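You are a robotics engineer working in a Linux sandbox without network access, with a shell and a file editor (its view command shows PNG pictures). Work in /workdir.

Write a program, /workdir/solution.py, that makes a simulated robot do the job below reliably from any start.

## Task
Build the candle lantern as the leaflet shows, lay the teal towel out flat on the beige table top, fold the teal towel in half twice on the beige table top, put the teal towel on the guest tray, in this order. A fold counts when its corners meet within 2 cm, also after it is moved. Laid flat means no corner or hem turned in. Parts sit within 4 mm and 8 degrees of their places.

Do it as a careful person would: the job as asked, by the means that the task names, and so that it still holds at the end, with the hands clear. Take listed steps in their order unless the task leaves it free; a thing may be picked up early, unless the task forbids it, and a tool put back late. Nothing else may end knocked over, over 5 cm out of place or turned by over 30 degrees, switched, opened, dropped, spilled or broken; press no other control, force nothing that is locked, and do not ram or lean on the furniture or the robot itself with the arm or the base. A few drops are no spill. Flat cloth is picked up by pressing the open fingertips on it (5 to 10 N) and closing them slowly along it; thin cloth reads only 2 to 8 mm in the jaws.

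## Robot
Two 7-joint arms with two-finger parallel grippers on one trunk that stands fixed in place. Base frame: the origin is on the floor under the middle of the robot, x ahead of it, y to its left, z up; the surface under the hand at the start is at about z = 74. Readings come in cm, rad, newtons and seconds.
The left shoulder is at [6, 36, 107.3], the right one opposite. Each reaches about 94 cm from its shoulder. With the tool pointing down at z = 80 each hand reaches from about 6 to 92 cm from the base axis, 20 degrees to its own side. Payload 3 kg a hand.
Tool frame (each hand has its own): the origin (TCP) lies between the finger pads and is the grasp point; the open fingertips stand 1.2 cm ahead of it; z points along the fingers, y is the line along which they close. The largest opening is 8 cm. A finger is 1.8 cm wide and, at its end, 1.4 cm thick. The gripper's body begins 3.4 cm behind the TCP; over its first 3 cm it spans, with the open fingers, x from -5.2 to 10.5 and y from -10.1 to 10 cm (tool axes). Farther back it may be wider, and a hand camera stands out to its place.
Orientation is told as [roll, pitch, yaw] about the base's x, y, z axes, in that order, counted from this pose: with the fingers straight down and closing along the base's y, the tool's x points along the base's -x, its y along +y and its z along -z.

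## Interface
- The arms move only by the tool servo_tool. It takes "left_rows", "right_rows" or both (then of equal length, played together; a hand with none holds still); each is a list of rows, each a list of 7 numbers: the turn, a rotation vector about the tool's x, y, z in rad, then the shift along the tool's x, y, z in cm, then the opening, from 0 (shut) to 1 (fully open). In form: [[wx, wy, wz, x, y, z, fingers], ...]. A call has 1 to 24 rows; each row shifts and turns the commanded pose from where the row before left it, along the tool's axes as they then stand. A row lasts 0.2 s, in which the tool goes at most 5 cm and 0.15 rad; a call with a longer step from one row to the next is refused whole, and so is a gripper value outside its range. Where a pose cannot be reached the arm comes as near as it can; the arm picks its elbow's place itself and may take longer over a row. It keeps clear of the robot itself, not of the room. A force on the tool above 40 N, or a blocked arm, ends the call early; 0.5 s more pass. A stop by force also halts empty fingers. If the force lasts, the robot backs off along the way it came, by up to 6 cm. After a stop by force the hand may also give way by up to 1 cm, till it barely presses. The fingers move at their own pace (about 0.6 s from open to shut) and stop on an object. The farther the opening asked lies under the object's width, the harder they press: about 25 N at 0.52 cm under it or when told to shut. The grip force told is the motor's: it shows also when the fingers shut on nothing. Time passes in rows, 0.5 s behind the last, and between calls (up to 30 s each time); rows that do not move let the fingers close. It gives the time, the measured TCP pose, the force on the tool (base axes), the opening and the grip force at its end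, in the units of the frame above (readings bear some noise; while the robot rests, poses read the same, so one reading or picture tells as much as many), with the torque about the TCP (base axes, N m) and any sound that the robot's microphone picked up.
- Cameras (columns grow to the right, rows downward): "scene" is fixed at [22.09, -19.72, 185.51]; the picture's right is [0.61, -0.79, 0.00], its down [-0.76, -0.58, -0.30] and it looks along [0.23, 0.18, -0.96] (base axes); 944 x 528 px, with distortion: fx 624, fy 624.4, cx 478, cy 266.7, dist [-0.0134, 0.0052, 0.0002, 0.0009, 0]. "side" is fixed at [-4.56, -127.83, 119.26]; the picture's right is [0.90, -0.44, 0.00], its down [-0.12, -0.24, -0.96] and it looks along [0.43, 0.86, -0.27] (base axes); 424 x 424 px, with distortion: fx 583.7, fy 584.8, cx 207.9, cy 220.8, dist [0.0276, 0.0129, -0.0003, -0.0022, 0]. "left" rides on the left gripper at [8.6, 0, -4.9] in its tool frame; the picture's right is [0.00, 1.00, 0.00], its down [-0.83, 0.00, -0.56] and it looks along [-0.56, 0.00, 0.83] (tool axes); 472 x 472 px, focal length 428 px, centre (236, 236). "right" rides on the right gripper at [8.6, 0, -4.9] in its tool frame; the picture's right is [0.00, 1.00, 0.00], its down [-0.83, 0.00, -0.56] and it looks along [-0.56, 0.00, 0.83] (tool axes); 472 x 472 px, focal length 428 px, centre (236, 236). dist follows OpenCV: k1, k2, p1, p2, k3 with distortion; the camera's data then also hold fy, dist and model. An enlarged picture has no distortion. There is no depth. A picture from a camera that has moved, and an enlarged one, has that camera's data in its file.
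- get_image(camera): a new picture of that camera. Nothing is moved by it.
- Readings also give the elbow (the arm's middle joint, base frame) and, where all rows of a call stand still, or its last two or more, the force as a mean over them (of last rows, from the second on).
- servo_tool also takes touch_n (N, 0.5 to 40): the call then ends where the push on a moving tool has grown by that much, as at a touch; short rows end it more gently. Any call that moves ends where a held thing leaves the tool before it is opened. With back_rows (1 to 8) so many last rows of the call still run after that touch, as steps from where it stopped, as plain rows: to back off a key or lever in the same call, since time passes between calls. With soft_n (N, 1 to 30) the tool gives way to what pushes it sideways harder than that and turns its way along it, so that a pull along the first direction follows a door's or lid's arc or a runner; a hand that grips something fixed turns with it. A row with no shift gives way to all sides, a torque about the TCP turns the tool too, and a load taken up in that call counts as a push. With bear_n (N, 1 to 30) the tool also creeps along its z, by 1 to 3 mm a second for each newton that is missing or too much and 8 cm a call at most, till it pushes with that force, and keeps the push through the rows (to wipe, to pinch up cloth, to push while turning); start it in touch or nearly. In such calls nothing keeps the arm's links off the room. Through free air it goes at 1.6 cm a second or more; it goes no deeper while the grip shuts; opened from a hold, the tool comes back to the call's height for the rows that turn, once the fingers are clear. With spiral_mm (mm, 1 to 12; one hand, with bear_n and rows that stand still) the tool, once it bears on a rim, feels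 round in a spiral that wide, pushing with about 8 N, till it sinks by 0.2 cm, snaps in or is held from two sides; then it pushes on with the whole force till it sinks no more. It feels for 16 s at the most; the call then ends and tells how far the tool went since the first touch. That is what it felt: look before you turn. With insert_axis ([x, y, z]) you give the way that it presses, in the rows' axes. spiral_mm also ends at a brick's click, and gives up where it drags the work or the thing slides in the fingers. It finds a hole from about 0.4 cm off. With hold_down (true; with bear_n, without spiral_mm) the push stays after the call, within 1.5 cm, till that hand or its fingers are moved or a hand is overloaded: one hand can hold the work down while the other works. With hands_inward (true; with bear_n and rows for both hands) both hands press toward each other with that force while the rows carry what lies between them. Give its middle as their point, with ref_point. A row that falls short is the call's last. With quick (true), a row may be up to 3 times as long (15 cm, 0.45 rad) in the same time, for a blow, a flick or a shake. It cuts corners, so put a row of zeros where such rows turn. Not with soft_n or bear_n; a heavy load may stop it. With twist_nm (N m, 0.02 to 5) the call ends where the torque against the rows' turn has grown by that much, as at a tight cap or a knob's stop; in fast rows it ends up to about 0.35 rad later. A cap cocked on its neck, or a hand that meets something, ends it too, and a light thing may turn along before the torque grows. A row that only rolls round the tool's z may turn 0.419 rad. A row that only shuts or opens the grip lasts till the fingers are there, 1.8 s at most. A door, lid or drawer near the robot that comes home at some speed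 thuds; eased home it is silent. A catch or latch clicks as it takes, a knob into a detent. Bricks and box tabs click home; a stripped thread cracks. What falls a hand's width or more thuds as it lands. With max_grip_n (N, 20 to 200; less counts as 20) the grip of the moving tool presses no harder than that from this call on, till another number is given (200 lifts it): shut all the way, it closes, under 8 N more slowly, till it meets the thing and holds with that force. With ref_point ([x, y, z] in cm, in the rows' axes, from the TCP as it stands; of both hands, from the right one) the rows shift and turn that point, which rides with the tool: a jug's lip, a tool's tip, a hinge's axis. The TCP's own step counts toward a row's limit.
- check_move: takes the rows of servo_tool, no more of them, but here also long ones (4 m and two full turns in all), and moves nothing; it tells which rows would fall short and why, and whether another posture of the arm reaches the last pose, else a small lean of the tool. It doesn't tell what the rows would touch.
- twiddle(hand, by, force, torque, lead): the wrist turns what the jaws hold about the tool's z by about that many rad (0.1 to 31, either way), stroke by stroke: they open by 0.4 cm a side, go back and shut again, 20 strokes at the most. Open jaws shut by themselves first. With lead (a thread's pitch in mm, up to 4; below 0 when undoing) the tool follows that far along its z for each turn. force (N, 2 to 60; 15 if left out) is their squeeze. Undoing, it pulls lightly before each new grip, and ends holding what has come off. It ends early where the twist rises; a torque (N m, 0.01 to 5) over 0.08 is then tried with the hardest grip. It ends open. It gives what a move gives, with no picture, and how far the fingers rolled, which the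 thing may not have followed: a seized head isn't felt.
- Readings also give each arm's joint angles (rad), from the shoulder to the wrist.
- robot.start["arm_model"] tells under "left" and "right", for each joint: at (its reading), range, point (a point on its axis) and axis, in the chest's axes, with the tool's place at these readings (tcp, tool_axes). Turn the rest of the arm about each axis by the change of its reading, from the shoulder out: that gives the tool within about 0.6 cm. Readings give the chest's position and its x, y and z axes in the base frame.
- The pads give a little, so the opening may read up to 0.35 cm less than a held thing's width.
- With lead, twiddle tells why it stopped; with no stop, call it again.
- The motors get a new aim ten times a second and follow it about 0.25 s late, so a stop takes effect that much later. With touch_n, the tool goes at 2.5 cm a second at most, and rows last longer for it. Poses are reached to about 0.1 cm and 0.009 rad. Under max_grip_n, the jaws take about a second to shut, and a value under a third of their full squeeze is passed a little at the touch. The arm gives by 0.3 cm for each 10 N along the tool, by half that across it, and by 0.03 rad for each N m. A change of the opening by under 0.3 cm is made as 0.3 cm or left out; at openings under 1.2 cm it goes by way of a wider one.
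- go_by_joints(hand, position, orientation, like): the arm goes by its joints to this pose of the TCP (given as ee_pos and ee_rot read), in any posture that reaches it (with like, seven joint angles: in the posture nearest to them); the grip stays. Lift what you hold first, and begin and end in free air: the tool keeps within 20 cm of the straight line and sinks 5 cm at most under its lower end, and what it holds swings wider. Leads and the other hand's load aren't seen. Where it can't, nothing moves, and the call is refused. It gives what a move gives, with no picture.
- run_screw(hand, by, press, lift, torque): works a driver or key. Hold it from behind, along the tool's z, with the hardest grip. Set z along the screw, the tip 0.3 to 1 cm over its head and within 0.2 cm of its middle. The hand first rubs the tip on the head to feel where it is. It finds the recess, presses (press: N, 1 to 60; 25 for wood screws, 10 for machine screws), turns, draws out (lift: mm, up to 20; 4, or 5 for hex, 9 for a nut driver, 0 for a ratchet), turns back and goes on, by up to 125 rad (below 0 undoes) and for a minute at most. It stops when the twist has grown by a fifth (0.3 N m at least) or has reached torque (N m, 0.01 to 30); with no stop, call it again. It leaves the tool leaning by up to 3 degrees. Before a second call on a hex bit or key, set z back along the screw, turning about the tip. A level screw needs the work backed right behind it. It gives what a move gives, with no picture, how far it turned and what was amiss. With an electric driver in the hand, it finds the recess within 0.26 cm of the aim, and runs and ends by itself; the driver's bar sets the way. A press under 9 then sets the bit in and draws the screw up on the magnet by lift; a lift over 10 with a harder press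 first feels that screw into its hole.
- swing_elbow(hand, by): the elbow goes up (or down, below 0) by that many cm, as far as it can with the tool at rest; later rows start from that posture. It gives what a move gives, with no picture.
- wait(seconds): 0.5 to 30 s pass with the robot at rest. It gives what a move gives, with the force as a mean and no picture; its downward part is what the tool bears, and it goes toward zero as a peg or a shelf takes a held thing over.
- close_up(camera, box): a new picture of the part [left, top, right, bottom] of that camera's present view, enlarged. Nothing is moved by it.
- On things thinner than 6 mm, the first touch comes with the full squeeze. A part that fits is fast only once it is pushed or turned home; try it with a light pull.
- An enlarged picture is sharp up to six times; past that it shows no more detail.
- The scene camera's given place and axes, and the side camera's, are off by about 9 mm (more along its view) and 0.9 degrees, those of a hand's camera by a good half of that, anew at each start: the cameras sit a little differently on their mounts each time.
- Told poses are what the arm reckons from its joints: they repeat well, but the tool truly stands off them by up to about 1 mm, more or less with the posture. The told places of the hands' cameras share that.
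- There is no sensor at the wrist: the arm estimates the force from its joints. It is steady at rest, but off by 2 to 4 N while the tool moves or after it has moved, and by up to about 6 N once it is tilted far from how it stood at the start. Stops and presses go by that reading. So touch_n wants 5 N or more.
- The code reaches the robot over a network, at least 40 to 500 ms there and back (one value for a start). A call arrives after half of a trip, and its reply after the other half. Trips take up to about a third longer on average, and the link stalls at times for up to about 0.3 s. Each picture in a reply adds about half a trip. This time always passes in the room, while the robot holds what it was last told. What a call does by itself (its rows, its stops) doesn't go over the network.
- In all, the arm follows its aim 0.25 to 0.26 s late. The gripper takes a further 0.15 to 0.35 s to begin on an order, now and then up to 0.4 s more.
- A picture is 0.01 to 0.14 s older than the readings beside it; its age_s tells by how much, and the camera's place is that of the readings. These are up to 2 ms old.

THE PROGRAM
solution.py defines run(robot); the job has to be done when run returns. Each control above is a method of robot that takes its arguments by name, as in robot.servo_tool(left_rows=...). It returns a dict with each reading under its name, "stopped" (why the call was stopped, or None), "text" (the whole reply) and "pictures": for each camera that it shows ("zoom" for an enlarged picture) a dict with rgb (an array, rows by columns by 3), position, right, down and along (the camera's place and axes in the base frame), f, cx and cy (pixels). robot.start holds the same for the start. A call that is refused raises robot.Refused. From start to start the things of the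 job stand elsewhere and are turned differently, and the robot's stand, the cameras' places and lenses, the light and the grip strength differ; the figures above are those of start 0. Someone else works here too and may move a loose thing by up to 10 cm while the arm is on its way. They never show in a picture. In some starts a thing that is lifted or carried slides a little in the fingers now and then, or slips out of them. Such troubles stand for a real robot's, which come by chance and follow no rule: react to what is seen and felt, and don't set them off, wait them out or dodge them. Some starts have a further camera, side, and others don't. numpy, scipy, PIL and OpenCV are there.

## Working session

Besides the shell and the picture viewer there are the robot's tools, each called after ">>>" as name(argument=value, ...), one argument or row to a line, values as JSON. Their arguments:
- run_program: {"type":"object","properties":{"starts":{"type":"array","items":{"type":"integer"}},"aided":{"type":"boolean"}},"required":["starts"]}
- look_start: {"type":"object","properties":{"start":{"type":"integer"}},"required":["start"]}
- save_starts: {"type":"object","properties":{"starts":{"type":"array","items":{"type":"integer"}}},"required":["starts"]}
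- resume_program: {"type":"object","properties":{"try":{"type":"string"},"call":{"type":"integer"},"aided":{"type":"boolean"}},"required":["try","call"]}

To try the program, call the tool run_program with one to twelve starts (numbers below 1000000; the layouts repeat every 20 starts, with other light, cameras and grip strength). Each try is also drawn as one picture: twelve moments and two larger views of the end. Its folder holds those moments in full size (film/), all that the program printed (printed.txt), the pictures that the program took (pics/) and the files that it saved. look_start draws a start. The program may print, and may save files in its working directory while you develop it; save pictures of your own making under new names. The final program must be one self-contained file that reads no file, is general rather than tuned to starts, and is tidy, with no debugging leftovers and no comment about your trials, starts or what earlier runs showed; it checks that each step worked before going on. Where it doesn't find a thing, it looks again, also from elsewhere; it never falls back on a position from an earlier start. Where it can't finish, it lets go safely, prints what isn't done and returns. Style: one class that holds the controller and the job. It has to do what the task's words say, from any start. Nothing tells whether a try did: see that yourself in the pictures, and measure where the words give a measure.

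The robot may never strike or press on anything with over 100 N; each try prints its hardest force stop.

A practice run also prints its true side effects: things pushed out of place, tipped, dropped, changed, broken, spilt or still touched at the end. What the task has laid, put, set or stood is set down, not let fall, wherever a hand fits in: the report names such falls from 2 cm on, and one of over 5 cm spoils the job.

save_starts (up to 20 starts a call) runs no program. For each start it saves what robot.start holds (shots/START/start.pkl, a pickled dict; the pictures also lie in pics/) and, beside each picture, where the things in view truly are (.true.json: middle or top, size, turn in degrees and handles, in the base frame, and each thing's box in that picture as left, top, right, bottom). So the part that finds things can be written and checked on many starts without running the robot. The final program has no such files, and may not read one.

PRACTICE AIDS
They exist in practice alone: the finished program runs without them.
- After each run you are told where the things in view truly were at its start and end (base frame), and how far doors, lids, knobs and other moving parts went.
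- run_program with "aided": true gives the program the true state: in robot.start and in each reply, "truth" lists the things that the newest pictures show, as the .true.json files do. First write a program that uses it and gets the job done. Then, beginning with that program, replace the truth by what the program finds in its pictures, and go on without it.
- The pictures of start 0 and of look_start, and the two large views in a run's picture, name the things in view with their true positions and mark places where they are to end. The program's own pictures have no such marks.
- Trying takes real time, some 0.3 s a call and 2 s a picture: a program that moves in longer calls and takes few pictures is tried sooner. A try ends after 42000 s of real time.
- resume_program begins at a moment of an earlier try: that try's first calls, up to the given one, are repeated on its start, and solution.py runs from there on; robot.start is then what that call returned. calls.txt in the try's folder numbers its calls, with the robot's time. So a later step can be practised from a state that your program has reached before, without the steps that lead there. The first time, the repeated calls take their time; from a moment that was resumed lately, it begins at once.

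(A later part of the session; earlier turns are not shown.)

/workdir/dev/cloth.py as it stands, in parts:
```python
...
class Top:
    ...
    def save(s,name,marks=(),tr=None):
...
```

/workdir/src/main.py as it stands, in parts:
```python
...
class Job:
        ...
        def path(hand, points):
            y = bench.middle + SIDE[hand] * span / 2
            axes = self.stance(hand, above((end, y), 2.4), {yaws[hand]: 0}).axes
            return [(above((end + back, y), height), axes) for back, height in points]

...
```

```bash
cd /workdir; sed -n 860,1180p solution.py
```

```text
                    self.park("left")
                    self.insert(name, self.pick("right", name))
                    print(f"The {name} stands in its seat.")
                    break
                except RuntimeError as trouble:
                    print(f"Setback: {trouble}")
                    self.let_go()
                    self.park("left")
                    self.find_tray()
            else:
                raise RuntimeError(f"the {name} could not be put in its place")

    # ------------------------------------------------------------------ handling cloth

    @property
    def bench(self):
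        """The free stretch of table between the tray, the leaflet and the robot."""
        right = self.tray.middle[1] + (np.abs(self.tray.axis) @ (TRAY.width, TRAY.length)) / 2
        ends = [self.leaflet.foot + side * LEAFLET.width / 2 * across(self.leaflet.back) for side in (-1, 1)]
        return Record(near=max(self.near + 1.3, 25.5), far=min(end[0] for end in ends), middle=max(0, right + 29.5))

    def look_at_towel(self, spot=None, height=58):
        """Looks for the towel with the right hand, moving on till it sees all of it."""
        self.park("left")
        middle = vec(max(self.near + 16.5, 42), self.bench.middle)
        spots = [middle if spot is None else spot, middle + (8, -25), middle + (8, 15), self.tray.middle]
        towel = None
        for _ in range(4):
            self.travel({"right": self.overlook("right", spots.pop(0) + (0.11 * height, 0), height, 0.4)})
            towel = self.find_towel(self.look("right")) or towel
            if towel and towel.whole:
                break
            if towel:
                spots.insert(0, towel.box.middle)
                height = 60
        if not towel:
            raise RuntimeError("the towel was not found")
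        return towel

    def pinch(self, grips, opening, layers=1, start=5.3, outward=None, lift=(0, 0, 2), base=0.0):
        """Presses the open fingertips on the cloth and closes them slowly along it; grips maps each hand
        to a spot and its axes. Returns the hands that came up empty.

        With outward, the spot is that of the inner fingertip, which stays there while the outer one
        comes from beyond the hem. That one is set so much lower that it takes the given number of
        layers; it is set higher instead where the layer lies on other cloth, which reaches up to base.
        """
        def pose(hand, gap, height):
            spot, axes = grips[hand]
            point = above(spot, height)
            if outward is not None:
                sign = np.sign(axes[:2, 1] @ outward)
                slant = min(0.25, 0.3 * layers / gap) if layers > 1 else -0.05 if base else 0.05
                axes = tilted(axes, sign * axes[:2, 1], slant)
                point += sign * axes[:, 1] * gap / 2
            return on_tips(point, axes, gap)

        self.move({hand: [pose(hand, opening, start + 3), pose(hand, opening, start)] for hand in grips}, 3)
        if any(np.linalg.norm(self.at(hand) - pose(hand, opening, start)[0]) > 1 for hand in grips):
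            raise RuntimeError("the towel lies out of reach")
        resting = np.mean([self.state[hand + "_wrist_force"][2] for hand in grips])
        press = 10 + float(np.clip(resting - 0.5, -1.5, 2.5))
        lowest = base + 0.3 * layers + (0.1 if outward is None else -0.2)
        self.move({hand: [pose(hand, opening, lowest)] for hand in grips}, 0.5, touch_n=8)
        gaps = [opening] * 2 + list(np.arange(opening, 0.7 + 0.45 * layers, -0.36))
        while gaps:
            steps = {}
            for hand in grips:
                height = self.at(hand)[2] - pose(hand, gaps[0], 0)[0][2]
                shut = (*pose(hand, gaps[-1] - 0.4, height)[:2], 0)
                steps[hand] = [pose(hand, gap, height) for gap in gaps] + [shut] * 2
            if not self.play(steps, bear_n=press):
                break
            gaps = [gap for gap in gaps[1:] if gap < max(map(self.gap, grips)) - 0.1]
        else:
            self.fingers(grips, [0, 0])
        for hand in grips:
            self.held[hand] = "towel"
        goals = {hand: [(self.at(hand) + lift,)] for hand in grips}
        try:
            self.move(goals, 1.5)
        except RuntimeError:
            self.move(goals, 1.5)
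        missed = [hand for hand in grips if self.gap(hand) < 0.15]
        for hand in missed:
            self.held[hand] = None
        return missed

    def check_hold(self, hands, least=0.1):
        if any(self.gap(hand) < least for hand in hands):
            raise RuntimeError("the towel slipped out of the fingers")

    def release(self, hands, opening=4.0, still=None):
        """Opens the fingers slowly; with still, the finger that lies that way stays where it is."""
        steps = {}
        for hand in hands:
            position, axes = self.pose[hand]
            shift = 0 if still is None else -axes[:, 1] * np.sign(axes[:2, 1] @ still) / 2
            steps[hand] = [(position + shift * (gap - self.gap(hand)) + (0, 0, 0.03 * row), axes, gap)
                           for row, gap in enumerate(np.linspace(self.gap(hand) + 0.8, opening, 7), 1)]
            self.held[hand] = None
        self.play(steps)

    def turn_out(self, way, opening):
        """Lets go of a hem that has curled back, and sweeps it over with the trailing fingers."""
        self.release(HANDS, opening, way)
        sweep = (opening / 2 + 0.5, 0.1), (opening / 2 + 3.7, 2.3)
        self.move({hand: [(self.at(hand) + (*(ahead * way), up), tilted(self.pose[hand][1], -way, 0.1))
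                          for ahead, up in sweep] for hand in HANDS}, 2)
        self.rise(HANDS, 5.7, 2)

    # ------------------------------------------------------------------ laying the towel flat

    def tip_grip(self, hand, tip, closing, inset=3.2, turn=0.0):
        """Where and how to pinch a tip, the fingers closing about along the given direction."""
        xy = tip.point + inset * tip.inward
        yaws, skews = {}, ((0, 0), (-0.4, 1), (0.4, 1), (-0.8, 2), (0.8, 2), (1.57, 3))
        for flip, (skew, cost) in itertools.product((-1, 1), skews):
            yaw = wrap(heading(closing) + flip * math.pi / 2 + skew)
            later = SIDE[hand] * wrap(yaw + turn)
            yaws[yaw] = cost + 0.5 * abs(later + 0.6) + 3 * max(0, later - 1.4, -2.2 - later)
        stance = self.stance(hand, above(xy, 1.6), yaws)
        stance.xy = xy
        return stance

    def take_tip(self, hand, tip, crosswise=False):
        """Pinches a tip of the towel after a closer look; returns the way the cloth ran from it."""
        for attempt in range(4):
            grip = self.tip_grip(hand, tip, across(tip.inward) if crosswise else tip.inward)
            self.travel({hand: (above(tip.point + 2 * tip.inward, 16), grip.axes, OPEN)})
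            towel = self.find_towel(self.look(hand))
            tips = [seen for seen in (towel.tips if towel else [])
                    if np.linalg.norm(seen.point - tip.point) < 4 + attempt]
            if tips:
                tip = min(tips, key=lambda seen: np.linalg.norm(seen.point - tip.point) + seen.angle / 30)
            elif not towel or np.linalg.norm(towel.points - tip.point - 3 * tip.inward, axis=1).min() > 1:
                break
            grip = self.tip_grip(hand, tip, across(tip.inward) if crosswise else tip.inward, 3.2 + 0.6 * attempt)
            if not self.pinch({hand: (grip.xy, grip.axes)}, 6.0 if attempt or crosswise else 5.0):
                return wrap(heading(tip.inward) - grip.yaw)
            crosswise = not crosswise
        raise RuntimeError("a tip of the towel could not be pinched")

    def stretch(self, span, yaws):
        """Lifts the towel with both hands and draws it taut; returns how far apart the hands are."""
        bench = self.bench
        x = max(bench.near + 23, 53)
        self.move({hand: [(self.over(hand, TABLE + 12),),
                          (above((x, bench.middle + SIDE[hand] * span / 2), 34), attitude(yaws[hand]))]
                   for hand in HANDS})
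        for _ in range(3):
            self.check_hold(HANDS)
            self.move({hand: [(above((x, bench.middle + SIDE[hand] * 27), 34),)] for hand in HANDS}, 0.5, touch_n=5)
            span = self.at("left")[1] - self.at("right")[1]
            if span > 53 or self.state["right_wrist_force"][1] - self.state["left_wrist_force"][1] > 4:
                break
        self.check_hold(HANDS)
        return span

    def spread(self, span, yaws, length, margin):
        """Lays the towel, which hangs so long from both hands, on the bench from the far side to the near.
        Its hem meets the table in motion, so that it trails out. margin is the cloth in the fingers."""
        bench = self.bench
        end = bench.near + margin
        run = min(length + 8, bench.far + 0.3 - end)

        def path(hand, points):
            y = bench.middle + SIDE[hand] * span / 2
            axes = self.stance(hand, above((end, y), 2.4), {yaws[hand]: 0}).axes
            return [(above((end + back, y), height), axes) for back, height in points]

        self.move({hand: path(hand, [(run, length + 1.2)]) for hand in HANDS}, 3)
        self.note(self.robot.wait(seconds=1.5))
        self.check_hold(HANDS)
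        curve = [(run - 3, length + 0.2), (run - 11, length - 2.7), (0.42 * run, 0.6 * length), (3.5, 4.4), (0, 2.4)]
        self.move({hand: path(hand, curve) for hand in HANDS}, 4.8)

    def trail(self, hand):
        """Hangs the towel from one hand and draws its end along the table; returns the tip of that end.

        The end has to meet the table at a shallow angle, or it rolls under and shows blunt.
        """
        free, side, top = OTHER[hand], SIDE[hand], 56
        x, y = max(self.near + 18, 47), np.clip(self.bench.middle - side * 16, -16, 16)

        def pose(along, height):
            return above((x, y + side * along), height), attitude(0, -0.027 * max(0, height - 23))

        for attempt in range(4):
            self.park(free)
            self.move({hand: [pose(0, top)]})
            self.note(self.robot.wait(seconds=2))
            self.move({hand: [pose(26, top - 10.5), pose(45, 0.7 * top - 14.5)],
                       free: [(), self.viewpoint(above((x, y + side * 9), 0), 40, 0.3)]})
            self.check_hold([hand])
            tail = self.find_towel(self.look(free))
            tip = min(tail.tips, key=lambda tip: side * tip.point[1], default=None) if tail else None
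            if not tip or side * (tip.point[1] - y) > 22:
                top = max(34, top - 11)
            elif tip.angle < 126 or attempt > 1:
                return tip
        raise RuntimeError("the towel's hanging end was not found")

    def spread_by_diagonal(self, towel, skip):
        """Hangs the towel by a tip and takes the tip that hangs lowest, till both are opposite corners.

        A square tip is likely a true corner. So are those that trailed when the towel was last laid, and
        of a folded towel the near left one; of a heap, one toward the right hand is preferred. skip passes
        over tips that were tried in vain.
        """
        folded = towel.area > 0.85 * towel.box.length * towel.box.width
        liking = vec(-0.2, 0.2) if folded else vec(0.12, 0) if towel.area > 450 else vec(0.03, -0.06)

        def hand_for(tip):
            return "left" if tip.point[1] > self.bench.middle + 4 else "right"

        def cost(tip):
            return abs(tip.angle - 105) / 25 + self.tip_grip(hand_for(tip), tip, tip.inward).cost - liking @ tip.point

        tip = sorted(towel.tips, key=cost)[skip % len(towel.tips)]
        hand = hand_for(tip)
        self.park(OTHER[hand])
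        runs = {hand: self.take_tip(hand, tip)}
        self.rise([hand], 30 if math.dist(tip.point, self.tray.middle) < TRAY.length / 2 else 6)
        for hangs in range(1, 5):
            free, side = OTHER[hand], SIDE[hand]
            if self.held[free]:
                self.move({hand: [(self.at(hand) + (0, 0, 6),)], free: [(self.at(free) + (0, side * 6, -8),)]}, 3)
                self.release([free], 5.0)
                self.move({free: [(self.at(free) + (0, -side * 8, 6),)]})
            runs[free] = self.take_tip(free, self.trail(hand), crosswise=True)
            yaws = {key: float(np.clip(wrap(-SIDE[key] * math.pi / 2 - runs[key]), -1.5, 1.5)) for key in HANDS}
            span = self.stretch(np.linalg.norm(self.at("left") - self.at("right")), yaws)
            if span > (47, 45, 40, 0)[hangs - 1]:
                break
            hand = free
        self.spread(span - 4, yaws, 25.5, 5.0)
        self.release(HANDS)
        self.rise(HANDS, 8)

    def square_tips(self, towel):
        """For each corner of the towel's rectangle, nearest first, the square tip that lies in it, or None."""
        box = towel.box
        corners = [box.middle + a * box.length / 2 * box.axis + b * box.width / 2 * across(box.axis)
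                   for a in (-1, 1) for b in (-1, 1)]
        return [next((tip for tip in towel.tips if 84 < tip.angle < 131 and math.dist(tip.point, corner) < 3), None)
                for corner in sorted(corners, key=lambda corner: corner[0])]

    def long_edge(self, towel):
        """A long edge to lift the towel by, with a grip for each end; or None.

        That is the near edge if it lies clean. Else it is the farthest one that shows from end to end,
        for one that runs under other cloth would wrap the towel round itself.
        """
        pairs = [(pair, 1) for pair in itertools.combinations(towel.tips, 2)]
        near_tips = self.square_tips(towel)[:2]
        if all(near_tips) and towel.area > 0.9 * TOWEL.length * TOWEL.width and towel.box.width > TOWEL.width - 0.3:
            pairs.append((near_tips, -1))
        choices = []
        for pair, way in pairs:
            right, left = sorted(pair, key=lambda tip: tip.point[1])
            edge = left.point - right.point
            misfit, outward = np.linalg.norm(edge) - TOWEL.length, -way * unit(across(edge))
            behind = np.sum((towel.points - left.point) @ outward < 0) * CELL ** 2
            if edge[1] < 25 or not -7 < misfit < 2.5 or behind < 200 or min(left.angle, right.angle) > 135:
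                continue
            score = self.hem_score(towel.view, right.point, left.point)
            if score > 0.66:
                tips, turn = {"left": left, "right": right}, math.pi / 2 - heading(edge)
                grips = {hand: self.tip_grip(hand, tips[hand], outward, turn=turn) for hand in HANDS}
                cost = abs(misfit) / 2 - 8 * score
                cost += sum(max(0, tip.angle - 112) / 15 - 0.2 * tip.point[0] for tip in pair)
                if max(grip.fault for grip in grips.values()) < 1.5:
                    choices.append(Record(cost=cost + 50 * way, tips=tips, grips=grips, turn=turn, outward=outward))
        return min(choices, key=lambda choice: choice.cost, default=None)

    def spread_by_edge(self, edge):
        missed, margin = HANDS, 3.6
        self.travel({hand: (above(grip.xy, 15), grip.axes, 5.0) for hand, grip in edge.grips.items()})
        for inset, opening, outward in ((-0.3, 4.4, edge.outward), (0.9, 5.45, None), (1.8, 5.9, None)):
            shift = 0 if outward is None else -1.5 * outward
            grips = {hand: (edge.grips[hand].xy + inset * edge.tips[hand].inward + shift, edge.grips[hand].axes)
                     for hand in missed}
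            missed = self.pinch(grips, opening, 1, 3.3, outward)
            if not missed:
                break
        else:
            raise RuntimeError("a corner of the towel could not be pinched")
        yaws = {hand: wrap(grip.yaw + edge.turn) for hand, grip in edge.grips.items()}
        span = self.stretch(min(np.linalg.norm(self.at("left") - self.at("right")), 36), yaws)
        self.spread(span - (1.2 if span < 45 else 4), yaws, TOWEL.width + 1.7 - margin, margin)
        if edge.outward[0] > 0:
            self.turn_out(vec(-1, 0), 2.4)
        else:
            self.release(HANDS, 6.0, vec(1, 0))
            self.rise(HANDS, 8)

    def lies_flat(self, towel):
        """Whether the outline is that of the whole towel, with four square corners, all on the table."""
        return (all(self.square_tips(towel)) and towel.area > 0.962 * TOWEL.length * TOWEL.width
                and abs(towel.box.axis[1]) > 0.85 and towel.points[:, 0].min() > self.near - 0.6)

    def flatten(self):
        """Spreads the towel till it lies flat; returns its outline."""
        lifts = setbacks = 0
        while self.state["t"] < PATIENCE and setbacks < 12:
            try:
                towel = self.look_at_towel()
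                if self.lies_flat(towel):
                    print(f"The towel lies flat, {towel.box.length:.1f} by {towel.box.width:.1f} cm.")
                    return towel
                edge = self.long_edge(towel) if lifts < 6 and setbacks < 2 else None
                lifts = lifts + 1 if edge else 0
                if edge:
                    self.spread_by_edge(edge)
                else:
                    self.spread_by_diagonal(towel, setbacks)
                setbacks = 0
            except RuntimeError as trouble:
                print(f"Setback: {trouble}")
                setbacks += 1
```

```bash
cd /workdir; sed -n 1180,1430p solution.py
```

```text
                setbacks += 1
                self.let_go()
        raise RuntimeError("the towel could not be laid flat")

    # ------------------------------------------------------------------ folding the towel

    @staticmethod
    def leftward(towel):
        """The axis of the towel's rectangle that points most to the left."""
        axis = max((towel.box.axis, across(towel.box.axis)), key=lambda axis: abs(axis[1]))
        return axis * np.sign(axis[1])

    @staticmethod
    def crossing(towel, axis, along):
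        """The two ends of a cut across the towel, so far along an axis from its middle; the right one first."""
        lengthwise, crosswise = ((towel.points - towel.box.middle) @ np.c_[axis, across(axis)]).T
        cut = crosswise[np.abs(lengthwise - along) < 1]
        if not len(cut):
            raise RuntimeError("the towel's outline has a gap")
        return towel.box.middle + along * axis + np.outer(np.percentile(cut, (0.5, 99.5)), across(axis))

    def check_fold(self, towel, length, width):
        if not (-2 < towel.box.length - length < 3.5 and -1.5 < towel.box.width - width < 3
                and towel.area > 0.85 * towel.box.length * towel.box.width):
            raise RuntimeError(f"the folded towel measures {towel.box.length:.1f} by {towel.box.width:.1f} cm")

    def folding_place(self):
        """Where the middle of the first fold is to lie: in reach, beside the tray and clear of the leaflet.
        Near a wall the left hand must end the second fold well off its shoulder, or its elbow swings out."""
        foot, back = self.leaflet.foot, self.leaflet.back

        def cost(place):
            x, y = place
            sides = np.clip(y + vec(-2, 24) - foot[1], -LEAFLET.width / 2, LEAFLET.width / 2)
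            far = np.min(foot[0] - sides * back[1] / back[0]) - x - TOWEL.width / 2
            spare = x - TOWEL.width / 2 - self.near
            awkward = (self.strain("left", above((x + 12, y), 3), attitude(0, 0.05, 0.1))
                       + (self.wall < 59) * max(0, 39 - math.dist((x - 9, y + 18), (6, 36))))
            return (3 * max(0, 7.5 - far, -0.3 - spare, 40.5 - x) + 0.3 * max(0, 3.5 - spare) + awkward
                    + 0.1 * abs(x - 51) + 0.05 * abs(y + 9.5))

        return min(lattice(np.arange(39, 66, 0.5), self.tray.middle[1] + np.arange(24.5, 45, 0.5)), key=cost)

    def first_fold(self, towel):
        """Lifts the towel by its short midline, so that it hangs double, and lays it down to the right.

        The ends meet the table early and are drawn along it, so that no corner rolls under. The upper
        layer gains on the lower one as both bend; the wrists lean along the way to keep that bend small.
        """
        outward, reach, twist = -across(self.leftward(towel)), TOWEL.width / 2 - 3.2, -0.035
        x, y = self.folding_place()
        spots = {hand: self.crossing(towel, outward, SIDE[hand] * reach).mean(0) - (0, 0.15) for hand in HANDS}
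        lean = max((0.05, 0.15, 0.25), key=lambda pitch: pitch - sum(
            self.strain("left", above(xy, 2), attitude(0, pitch, 0.2)) for xy in (spots["left"], (x + reach, y))))
        roll = max((0.1, 0.2, 0.33), key=lambda roll: roll - self.strain(
            "left", above((x + reach, y + 2), 4.6), attitude(0, lean, roll)))
        pitches, rolls = {"left": lean, "right": lean - 0.35}, {"left": -roll, "right": -0.38}
        grips = {hand: (spots[hand], attitude(heading(outward) + twist, pitches[hand])) for hand in HANDS}

        def paths(points):
            return {hand: [(above((x + SIDE[hand] * reach, y + back), height),
                            tilted(attitude(twist, pitches[hand]), vec(0, 1), np.clip(rolls[hand], -most, most)))
                           for back, height, most in points] for hand in HANDS}

        self.travel({hand: (above(xy, 18) + (0, 6 * SIDE[hand], 0), axes, 6.0) for hand, (xy, axes) in grips.items()})
        if self.pinch(grips, 6.0, start=2.0):
            raise RuntimeError("the towel's midline could not be pinched")
        self.move(paths([(towel.box.middle[1] - y, 12, 0), (towel.box.middle[1] - y + 2, 25, 0.5), (30, 22.9, 1.2)]), 3)
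        self.note(self.robot.wait(seconds=1.5))
        self.check_hold(HANDS)
        self.move(paths([(26, 21.7, 1.2), (15, 20.2, 1.2), (10, 13.3, 1.0), (5, 7.5, 0.7),
                         (2, 4.6, 0.35), (0, 3, 0.2)]), 4.8)
        self.release(HANDS)
        self.rise(HANDS, 8)
        half = self.look_at_towel(vec(x + 2, y + 10), 50)
        self.check_fold(half, TOWEL.width, TOWEL.length / 2)
        if max(math.dist(*self.crossing(half, self.leftward(half), 8)), half.box.length - 1.4) > TOWEL.width + 0.85:
            raise RuntimeError("the first fold is askew")
        return half

    def second_fold(self, half):
        """Takes both layers at the far edge and turns them over, kept taut, onto the near edge; returns
        where the folded towel lies."""
        axis, margin = self.leftward(half), 4.6
        edge = np.array([self.crossing(half, axis, along)[0] for along in np.linspace(-5, 8, 6)])
        axis = unit(vec(np.polyfit(edge[:, 1], edge[:, 0], 1)[0], 1))
        outward, grips, paths = -across(axis), {}, {}
        arc = [((1 + math.cos(angle)) / 2, 1.2 + 9.2 * math.sin(angle)) for angle in np.linspace(0.4, 2.8, 8)]
        arc.append((0, 2.8))
        for hand in HANDS:
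            inset, short = (4.0, 5.0) if hand == "left" else (3.2, 5.55)
            along = (half.box.middle - edge.mean(0)) @ axis + SIDE[hand] * (half.box.width / 2 - inset)
            spot = edge.mean(0) + along * axis
            axes = attitude(heading(outward) - SIDE[hand] * math.pi / 2, -0.25)
            grips[hand] = spot - margin * outward, axes
            first = spot - (margin + 0.5) * outward
            last = spot - (TOWEL.width - short) * outward + 0.2 * axis
            paths[hand] = [on_tips(above(last + (first - last) * share, height), axes) for share, height in arc]
        self.travel({hand: (above(xy, 16), axes, margin + 0.8) for hand, (xy, axes) in grips.items()})
        self.pinch(grips, margin + 0.8, 2, 2.8, outward, lift=(*(-0.9 * outward), 2))
        self.check_hold(HANDS, 0.45)
        self.move(paths, 2.8)
        self.check_hold(HANDS, 0.3)
        self.turn_out(-outward, 3.2)
        middle = half.box.middle - TOWEL.width / 4 * outward
        self.square_up(middle, outward, 0)
        return middle

    def tug(self, corners, ways, floor):
        """Scoops up the top layer at its corner and draws it out toward the other corners. Where the
        layer below comes along, the hem is only put back."""
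        axes = attitude(heading(ways[0]) + math.pi / 2, -0.2)
        pull = np.clip((-0.7, 1.1) - corners.lag, (-2.9, -2.1), (-0.8, 1.2)) @ ways
        spots = [corners.top + (2.6, inset) @ ways for inset in (2.6, 3.2, 3.8, 4.4)]
        spot = next((spot for spot in spots if self.room(above(spot + pull, floor + 3.4), axes) > 0), spots[-1])
        self.travel({"right": (above(spot - 2 * ways[0], 14), axes, 3.1)})
        if not self.pinch({"right": (spot, axes)}, 3.1, 1, floor + 4.5, -ways[0], (0, 0, 2.6), floor + 0.8):
            start = self.at("right")
            if self.gap("right") > 0.48:
                pull = -ways[0]
            self.move({"right": [(start + (*(0.6 * pull), 0),), (above(start[:2] + pull, floor + 3.7),)]}, 0.9)
        self.release(["right"], 3.9, ways[0])
        self.rise(["right"], 6, 2)

    def look_at_corners(self, tip, ways, floor):
        view = self.look_down("right", above(tip + ways.sum(0), floor + 2), 19)
        return self.find_corners(view, above(tip, floor + 2), ways)

    def square_up(self, spot, foldward, floor):
        """Makes the four corners of the twice-folded towel meet, the better the fewer tugs it takes.
        The last fold lies toward foldward; floor is the height of what the towel lies on.

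        The top layer goes round the others at that fold, and so falls short of them.
        """
        packet = self.look_at_towel(spot, 42)
        self.check_fold(packet, TOWEL.length / 2, TOWEL.width / 2)
        inward = across(packet.box.axis) * np.sign(across(packet.box.axis) @ foldward)
        ways = np.array([inward, -across(inward)])
        if math.dist(*self.crossing(packet, ways[1], 8)) > TOWEL.width / 2 + 0.95:
            raise RuntimeError("the second fold is askew")
        tip = packet.box.middle - vec(packet.box.width, packet.box.length) / 2 @ ways
        corners = self.look_at_corners(tip, ways, floor)
        for aim in np.linspace(1.55, 1.8, 7):
            if not aim < corners.spread < 4.8:
                break
            self.tug(corners, ways, floor)
            corners = self.look_at_corners(corners.outer, ways, floor)
        if corners.spread > 1.95:
            raise RuntimeError(f"the towel's corners lie {corners.spread:.1f} cm apart")
        print(f"The folded towel's corners meet within {corners.spread:.1f} cm.")

    def check_overhang(self, packet, way):
        """Upper layers that overhang the lower ones hide them, but widen the free end, which lies that way."""
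        axis = packet.box.axis * np.sign(packet.box.axis @ way)
        if math.dist(*self.crossing(packet, axis, 9)) > TOWEL.width / 2 + 1.55:
            raise RuntimeError("the folded towel's upper layers overhang the lower ones")

    def put_on_tray(self, place):
        """Takes the folded towel by its last fold and draws it, fold first, over the rim into the tray."""
        self.find_tray()
        packet = self.look_at_towel(place, 42)
        axis, side = self.leftward(packet), across(self.tray.axis)
        self.check_overhang(packet, axis)
        outward, yaw = -across(axis), heading(axis)
        spot = self.crossing(packet, axis, 0)[0] - 5.5 * outward
        self.travel({"right": (above(spot, 16), attitude(yaw), 6.3)})
        self.pinch({"right": (spot, attitude(yaw))}, 6.3, 4, 4.0, outward)
        self.check_hold(["right"], 0.7)
        start, square = self.at("right")[:2], heading(self.tray.axis)
        bay = self.tray.middle + TRAY.bay * self.tray.axis
        turn = [(start + (4, -3), 5, yaw - 0.4, 0.1), (start + (5, -9), 5, yaw - 1, 0.2),
                (start + (4, -15), 5.5, square, 0.25)]
        over_rim = ((21, 6, 0.3), (17, 8.5, 0.5), (3, 8.5, 0.5), (-1.5, 7.5, 0.5), (-2.4, 5, 0))
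        enter = [(bay - 0.5 * self.tray.axis + back * side, height, square + 0.05 * (back < 20), lean)
                 for back, height, lean in over_rim]
        self.move({"right": [(above(xy, height), tilted(attitude(yaw), across(vec(math.cos(yaw), math.sin(yaw))), lean))
                             for xy, height, yaw, lean in turn + enter]}, 1.8)
        self.check_hold(["right"], 0.5)
        self.move({"right": [(above(self.at("right"), 3.4),)]}, 0.5, touch_n=6)
        self.release(["right"], 6.5, side)
        self.rise(["right"], 8, 2)
        self.square_up(bay, -side, TRAY.floor)
        packet = self.look_at_towel(bay, 42)
        self.check_overhang(packet, self.tray.axis)
        if np.any(np.abs((packet.points - bay) @ np.c_[self.tray.axis, side]).max(0) > vec(*TRAY.bay_size) / 2 + 1.5):
            raise RuntimeError("the towel does not lie within the tray")

    def serve_towel(self):
        for _ in range(8):
            towel = self.flatten()
            try:
                self.put_on_tray(self.second_fold(self.first_fold(towel)))
                return
            except RuntimeError as trouble:
                print(f"Setback: {trouble}")
                self.let_go()
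        raise RuntimeError("the towel could not be folded and laid on the tray")

    # ------------------------------------------------------------------ the job

    def lay_down(self, hand):
        """Lays whatever a hand holds on a free part of the table."""
        if self.held[hand] in PARTS:
            self.set_down(hand, self.free_spot([hand]))
            return
        x, y = max(self.near + 14, 46), self.bench.middle
        self.travel({hand: (above((x, y - 6 * SIDE[hand]), 26), attitude())})
        self.move({hand: [(above((x, y + 12 * SIDE[hand]), 9),)]}, 3)
        self.move({hand: [(above(self.at(hand), 4),)]}, 0.5, touch_n=8)
        self.release([hand])

    def let_go(self):
        """Sets down whatever the hands still hold and takes them clear."""
        for hand in HANDS:
            name = self.held[hand]
            if name in PARTS:
                self.fingers([hand], [0])
                self.last_seen[name] = self.at(hand)
            if self.gap(hand) < (2 * PARTS[name].radii[0] - 0.6 if name in PARTS else 0.1):
                self.held[hand] = None
        if all(self.held.values()):
            self.held["left"] = None
        for hand in sorted(HANDS, key=lambda hand: bool(self.held[hand])):
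            for _ in range(3):
                try:
                    if self.held[hand]:
                        self.lay_down(hand)
                    if self.gap(hand) < OPEN - 2:
                        self.fingers([hand], [min(OPEN, self.gap(hand) + 3)])
                    self.park(hand)
                    break
                except (RuntimeError, self.robot.Refused) as trouble:
                    print(f"Setback: {trouble}")

    def run(self):
        steps = [("the lantern", self.build_lantern), ("the towel", self.serve_towel)]
        while steps:
            try:
                steps[0][1]()
                steps.pop(0)
            except Exception as trouble:
                print(f"Not done: {' and '.join(name for name, _ in steps)} ({trouble}).")
                self.let_go()
                return
        self.park("right")
        print("Done: the lantern is built and the folded towel lies on the tray.")


def run(robot):
    Job(robot).run()
```

```bash
cd /workdir; cat dev/b7.py; cat tools/build.sh tools/go.sh; sed -n 1,80p dev/spy.py; ls dev lab; ls runs | sed 's/_start.*//' | uniq -c | tail -20
```

```text
import random as _rnd
_REAL=7600; _CAP=2300
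_R=_rnd.Random()
def _tug(self, corners, ways, floor):
    extra=_R.choice((0,0.8)); zend=_R.choice((3.7,3.3)); A=_L(self)
    axes = attitude(heading(ways[0]) + math.pi / 2, -0.2)
    pl=np.clip((0.1, 1.1) - corners.lag, -2.1, (0, 1.2))-(extra,0); pull = pl @ ways
    spots = [corners.top + (2.6, inset) @ ways for inset in (2.6, 3.2, 3.8, 4.4)]
    spot = next((spot for spot in spots if self.room(above(spot + pull, floor + 3.4), axes) > 0), spots[-1])
    self.travel({"right": (above(spot - 2 * ways[0], 14), axes, 3.1)})
    if not self.pinch({"right": (spot, axes)}, 3.1, 1, floor + 4.5, -ways[0], (0, 0, 2.6), floor + 0.8):
        start = self.at("right")
        if self.gap("right") > 0.48:
            pull = -ways[0]
        self.move({"right": [(start + (*(0.6 * pull), 0),), (above(start[:2] + pull, floor + zend),)]}, 0.9)
    self.release(["right"], 3.9, ways[0])
    self.rise(["right"], 6, 2)
    _rec(self,'tug',skim=extra,lift=zend,pl=pl.round(2).tolist(),g=_B[1],floor=floor,u=ways[0].round(3).tolist(),lag=corners.lag.round(2).tolist(),A=A.round(2).tolist(),B=_B[0].round(2).tolist())
Job.tug=_tug
def _pat(self, corners, ways, floor):
    kind=_R.choice('ABC'); A=_L(self)
    axes = attitude(heading(ways[0]) + math.pi / 2, -0.2)
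    def at(a,b,h): return on_tips(above(corners.top+(a,b)@ways,floor+h),axes,0)
    room=self.room(at(0.5,0.5,2.0)[0]+(0,0,0),axes)
    first={'A':(1.0,1.0),'B':(3.2,3.0),'C':(2.6,2.0)}[kind]
    self.travel({"right": at(*first,11)})
    self.move({"right":[at(*first,5.0)]},3)
    if kind=='A':
        self.move({"right":[at(*first,1.3)]},0.5,touch_n=6)
    elif kind=='B':
        self.move({"right":[at(*first,3.2),at(0.7,0.8,2.4)]},0.8)
        self.move({"right":[at(0.7,0.8,1.3)]},0.4,touch_n=6)
    else:
        self.move({"right":[at(*first,1.3)]},0.5,touch_n=5)
        h=self.at('right')[2]-at(0,0,0)[0][2]+0.3
        self.move({"right":[at(*first,h),at(-0.3,0.6,h-0.15)]},0.6)
    h=self.at('right')[2]-at(0,0,0)[0][2]; B=_L(self); f=self.state['right_wrist_force']
    self.rise(["right"], 6, 2)
    _rec(self,'pat',kind=kind,h=round(h,2),f=f,room=round(room,1),floor=floor,u=ways[0].round(3).tolist(),A=A.round(2).tolist(),B=B.round(2).tolist())
def _square_up(self, spot, foldward, floor):
    packet = self.look_at_towel(spot, 42)
    self.check_fold(packet, TOWEL.length / 2, TOWEL.width / 2)
    inward = across(packet.box.axis) * np.sign(across(packet.box.axis) @ foldward)
    ways = np.array([inward, -across(inward)])
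    if math.dist(*self.crossing(packet, ways[1], 8)) > TOWEL.width / 2 + 0.95:
        raise RuntimeError("the second fold is askew")
    tip = packet.box.middle - vec(packet.box.width, packet.box.length) / 2 @ ways
    corners = self.look_at_corners(tip, ways, floor)
    if _R.random()<0.5 and corners.spread<4.8:
        _pat(self,corners,ways,floor); corners = self.look_at_corners(corners.outer, ways, floor)
    for aim in np.linspace(1.55, 1.9, 5):
        if not aim < corners.spread < 4.8:
            break
        self.tug(corners, ways, floor)
        corners = self.look_at_corners(corners.outer, ways, floor)
        if _R.random()<0.6 and corners.spread<4.8:
            _pat(self,corners,ways,floor); corners = self.look_at_corners(corners.outer, ways, floor)
    if corners.spread > 2.3:
        raise RuntimeError(f"the towel's corners lie {corners.spread:.1f} cm apart")
    print(f"The folded towel's corners meet within {corners.spread:.1f} cm.")
Job.square_up=_square_up; _wrap('square_up')
def _job(j):
    j.build_lantern()
    for _ in range(int(os.environ.get('CYCLES',4))):
        j.serve_towel(); _rec(j,'done')
cd /workdir; cat src/main.py dev/spy.py "$@" > solution.py
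# go.sh "layout stage" files... : mock, then build with a fresh stamp
cd /workdir; M=$1; shift
echo "_STAMP=$(date +%s)" > dev/stamp.py; sh tools/build.sh dev/stamp.py "$@" && python3 tools/mock.py $M; grep -A12 Traceback /tmp/mock/log.txt; tail -2 /tmp/mock/log.txt | cut -c1-160
echo "_STAMP=1$(date +%s)" > dev/stamp.py; sh tools/build.sh dev/stamp.py "$@"


# ---------------- development logging ----------------
import sys as _sys, pickle as _pickle, traceback as _tb, time as _time
_CAP=620
def _f(x,n=2):
    if isinstance(x,(float,np.floating)): return f'{x:.{n}f}'
    if isinstance(x,np.ndarray): return '['+' '.join(_f(float(v),n) for v in x.ravel())+']' if x.size<=8 else '#'
    if isinstance(x,Record):
        if hasattr(x,'picture'): return f'v{x.n}'
        if hasattr(x,'area'): return f'towel(area {x.area:.0f} {x.box.length:.1f}x{x.box.width:.1f} at {_f(x.box.middle,1)} ax {_f(x.box.axis)} {"" if x.whole else "CUT "}tips '+' '.join(f'{_f(t.point,0)}{t.angle:.0f}' for t in x.tips[:7])+')'
        return '('+' '.join(f'{k}={_f(v,n)}' for k,v in vars(x).items() if k not in('axes','grips','tips','view'))+')'
    if isinstance(x,dict): return '{'+' '.join(f'{str(k)[:3]}:{_f(v,n)}' for k,v in x.items())+'}'
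    if isinstance(x,(list,tuple)): return '('+' '.join(_f(v,n) for v in x[:8])+')'
    return str(x)
class _Spy:
    def __init__(s,r):
        s.r=r; s.start=r.start; s.Refused=r.Refused; s.truth={}; s.n=0; s.calls=0; s.take(r.start); s.stack=[]; s.job=None; s.arm=open('arm.txt','w')
    def take(s,x):
        for t in x.get('truth') or []: s.truth[t['name']+('_top' if 'top' in t else '')]=t
    def __getattr__(s,name):
        def call(**k):
            if s.job.state['t']>_CAP: raise TimeoutError('cap')
            s.calls+=1; x=getattr(s.r,name)(**k); s.take(x)
            if 'left_elbow' in x: print(s.calls,x['t'],s.stack[-1:],*[x[h+q] for h in HANDS for q in('_ee_pos','_elbow','_wrist_force','_finger_gap')],x['left_joint angles'],file=s.arm,flush=True)
            if name=='get_image':
                s.n+=1; p=dict(x['pictures'][k['camera']]); tag=s.stack[-2] if len(s.stack)>1 else 'x'
                _pickle.dump((p,x.get('truth'),{**{a:b for a,b in s.job.state.items() if a not in('pictures','truth','arm_model')},'hand':k['camera'],'mount':dict(s.job.mount),'wood':dict(s.job.wood)}),open(f'p{s.n:03d}_{tag}_{k["camera"][0]}.pkl','wb'))
            elif x.get('stopped') and 'as was asked' not in x['stopped']: print(f'   !! #{s.calls} {x["stopped"][:110]}')
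            return x
        return call
def _tw(spy):
    t=spy.truth.get('teal towel',{}); K=np.array(t.get('own_corners') or [])
    if not len(K): return ''
    return ' '.join(_f(k-[0,0,74],1) for k in K)+f" open {t.get('lies_open')}"
def _wrap(name,truth=None,pose=False):
    fn=getattr(Job,name)
    def w(self,*a,**k):
        spy=self.robot; spy.stack.append(name); out='?'
        try:
            r=fn(self,*a,**k); out=_f(r); 
            if name=='look': r.n=spy.n
            return r
        except RuntimeError as e: out='RAISED '+str(e)[:60]; raise
        finally:
            spy.stack.pop()
            if name!='look':
                st=self.state; ex=truth(self,spy,*a) if truth else ''
                if pose: ex+=' | '+' '.join(f"{h[0].upper()}{_f(np.array(st[h+'_ee_pos']),1)} g{st[h+'_finger_gap']} f{_f(np.array(st[h+'_wrist_force']),0)}" for h in HANDS if self.at(h)[2]<110 or self.held[h])
                print(f"{st['t']:.0f}s #{spy.calls} {' '*len(spy.stack)}{name} {' '.join(_f(x,1) for x in a if isinstance(x,(str,float)) or hasattr(x,'picture'))} -> {out} {ex}",flush=True)
    setattr(Job,name,w)
_N={'cup':'brass candle cup','candle':'votive candle','chimney':'amber glass chimney'}
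def _tp(spy,n):
    t=spy.truth.get(_N.get(n,n)); return f"T{t['centre']} tilt {t.get('tilt')} yaw {t.get('yaw')}" if t else ''
_fl=Job.look
def _look(self,hand):
    spy=self.robot; spy.stack.append('look'); v=_fl(self,hand); spy.stack.pop(); v.n=spy.n; return v
Job.look=_look
_wrap('find_tray',lambda j,s:_f(j.tray)+_tp(s,'guest tray'))
_wrap('find_edges',lambda j,s,v:f"near {j.near:.1f} wall {j.wall:.1f} T{s.truth.get('beige table top_top',{}).get('top')}")
_wrap('find_leaflet',lambda j,s,*v:_f(j.leaflet)+_tp(s,'leaflet'))
_wrap('find_parts',lambda j,s,n,v:' '.join(_tp(s,k).split(' tilt')[0] for k in n))
_wrap('calibrate',lambda j,s,h,*a:_f(j.mount[h],3))
_wrap('foot_offset'); _wrap('sight_ring'); _wrap('search'); _wrap('free_spot'); _wrap('part_views'); _wrap('survey')
_wrap('pick',lambda j,s,h,n:_tp(s,n),True); _wrap('set_down',None,True); _wrap('insert',lambda j,s,n,b:_tp(s,n)+_tp(s,'guest tray'),True)
_wrap('look_at_towel',lambda j,s,*a:f'v{s.n} T '+_tw(s)); _wrap('pinch',lambda j,s,*a:_tw(s),True); _wrap('take_tip'); _wrap('stretch',None,True); _wrap('spread',lambda j,s,*a:_tw(s),True); _wrap('turn_out',lambda j,s,*a:_tw(s),True); _wrap('release',lambda j,s,*a:_tw(s),True); _wrap('raise_elbow',lambda j,s:str(j.state['left_elbow']))
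for _n in('trail','long_edge','lies_flat','spread_by_diagonal','spread_by_edge','first_fold','second_fold','put_on_tray','let_go','seated'): _wrap(_n)
_fg=Job.fingers
def _fingers(self,hands,op,**o):
    p=self.at('right').copy(); r=_fg(self,hands,op,**o)
    if 'spiral_mm' in o: print('   SPIRAL from',_f(p),'by',_f(self.at('right')-p))
    return r
Job.fingers=_fingers
_mv=Job.move
def _move(self,paths,*a,**o):
    r=_mv(self,paths,*a,**o)
    for h,p in paths.items():
        g=[w[0] for w in p if len(w) and w[0] is not None]
        if g and 'touch_n' not in o and np.linalg.norm(g[-1]-self.at(h))>1: print('   SHORT',h,self.robot.stack[-1:],_f(g[-1],1),_f(self.at(h),1),self.state[h+'_joint angles'])
    if self.state['left_elbow'][1]>(self.wall or 60)-9: print('   ELBOW',self.state['left_elbow'])
dev:
b1.py
b2.py
b3.py
b4.py
b5.py
b6.py
b7.py
b8.py
base.py
cloth.py
e1.py
e10.py
e11.py
e12.py
e2.py
e3.py
e4.py
e5.py
e6.py
e7.py
e8.py
e9.py
fk.py
lant.py
runner.py
spy.py
stamp.py
x1.py
x10.py
x11.py
x12.py
x13.py
x14.py
x15.py
x16.py
x17.py
x2.py
x3.py
x4.py
x5.py
x6.py
x7.py
x8.py
x9.py

lab:
S.pkl
c1.py
c2.py
c3.py
c4.py
c5.py
dz.py
fp.py
g1.py
h1.py
heap.pkl
k1.py
k10.pkl
k10.py
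k2.py
k3.py
k4.py
k5.py
k6.py
k7.py
k8.py
k9.py
ld.py
m1.py
m2.py
meas.pkl
p1.py
s1.py
s2.py
sc.py
t1.py
t2.py
t3.py
t4.py
tips.pkl
w1.py
w2.py
w3.py
w4.py
wd.py
y1.py
y2.py
y3.py
z1.py
      1 033
      1 034
      1 035
      1 036
      1 037
      1 038
      1 039
     12 040
     12 041
     12 042
     12 043
     12 044
     12 045
     12 046
     12 047
     12 048
     12 049
     12 050
     12 056
     12 057
```

```bash
cd /workdir; python3 - <<'E'
from PIL import Image, ImageDraw
import glob,os
ss=[540,542,544,546,548,549,550,553,558,559,515]
W=400
im=Image.new('RGB',(4*W,3*W))
for i,s in enumerate(ss):
    fs=sorted(glob.glob(f'runs/057_start{s}/pics/*_right.png'),key=lambda f:int(os.path.basename(f).split('_')[0]))
    p=Image.open(fs[-2]).convert('RGB').resize((W,W))
    ImageDraw.Draw(p).text((5,5),f'{s} {os.path.basename(fs[-2])}',fill=(255,255,0))
    im.paste(p,((i%4)*W,(i//4)*W))
im.save('v/a.png')
E
for s in 540 542 544 546 548 549 550 553 558 559 515; do echo "== $s $(tail -1 runs/057_start$s/calls.txt)"; grep -v "stands in its seat" runs/057_start$s/printed.txt | cut -c1-150; done
```

```text
== 540 334 746.5 s go_by_joints
Setback: the cup does not stand in its seat
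The towel lies flat, 44.6 by 30.3 cm.
The folded towel's corners meet within 1.4 cm.
The folded towel's corners meet within 0.8 cm.
Done: the lantern is built and the folded towel lies on the tray.
== 542 272 660.7 s servo_tool
The towel lies flat, 44.7 by 30.4 cm.
The folded towel's corners meet within 1.2 cm.
The folded towel's corners meet within 1.2 cm.
Done: the lantern is built and the folded towel lies on the tray.
== 544 315 737.0 s servo_tool
Setback: stopped in row 17 (left hand): the held thing left the tool; the commanded pose is now the measured one
The towel lies flat, 44.8 by 30.3 cm.
The folded towel's corners meet within 1.3 cm.
The folded towel's corners meet within 1.5 cm.
Done: the lantern is built and the folded towel lies on the tray.
== 546 270 619.0 s go_by_joints
The towel lies flat, 44.8 by 30.0 cm.
The folded towel's corners meet within 1.2 cm.
The folded towel's corners meet within 1.3 cm.
Done: the lantern is built and the folded towel lies on the tray.
== 548 254 537.5 s go_by_joints
The towel lies flat, 45.0 by 30.3 cm.
The folded towel's corners meet within 1.3 cm.
The folded towel's corners meet within 1.1 cm.
Done: the lantern is built and the folded towel lies on the tray.
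== 549 471 1078.8 s go_by_joints
The towel lies flat, 44.9 by 30.4 cm.
Setback: the first fold is askew
The towel lies flat, 45.0 by 30.3 cm.
The folded towel's corners meet within 1.5 cm.
The folded towel's corners meet within 1.1 cm.
Done: the lantern is built and the folded towel lies on the tray.
== 550 319 818.6 s go_by_joints
Setback: stopped in row 5 (right hand): the force on the tool passed its limit at 40 N (the readings are from after the stop); the commanded pose is n
The towel lies flat, 44.9 by 30.2 cm.
The folded towel's corners meet within 1.3 cm.
The folded towel's corners meet within 1.1 cm.
Done: the lantern is built and the folded towel lies on the tray.
== 553 587 1297.3 s servo_tool
Setback: the cup is no longer where it was
The towel lies flat, 44.6 by 30.1 cm.
The folded towel's corners meet within 1.5 cm.
Setback: the folded towel's upper layers overhang the lower ones
Setback: the towel's hanging end was not found
The towel lies flat, 44.8 by 30.3 cm.
The folded towel's corners meet within 1.0 cm.
The folded towel's corners meet within 1.4 cm.
Done: the lantern is built and the folded towel lies on the tray.
== 558 257 518.2 s go_by_joints
The towel lies flat, 45.1 by 30.3 cm.
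The folded towel's corners meet within 1.4 cm.
The folded towel's corners meet within 1.4 cm.
Done: the lantern is built and the folded towel lies on the tray.
== 559 594 1355.2 s go_by_joints
The towel lies flat, 44.5 by 30.5 cm.
Setback: stopped in row 1 (left hand): the arm was blocked (arm near the other arm); the commanded pose is now the measured one
The towel lies flat, 45.0 by 30.3 cm.
The folded towel's corners meet within 1.3 cm.
The folded towel's corners meet within 1.4 cm.
Done: the lantern is built and the folded towel lies on the tray.
== 515 316 649.5 s go_by_joints
The towel lies flat, 44.8 by 30.4 cm.
The folded towel's corners meet within 1.5 cm.
The folded towel's corners meet within 1.4 cm.
Done: the lantern is built and the folded towel lies on the tray.
```

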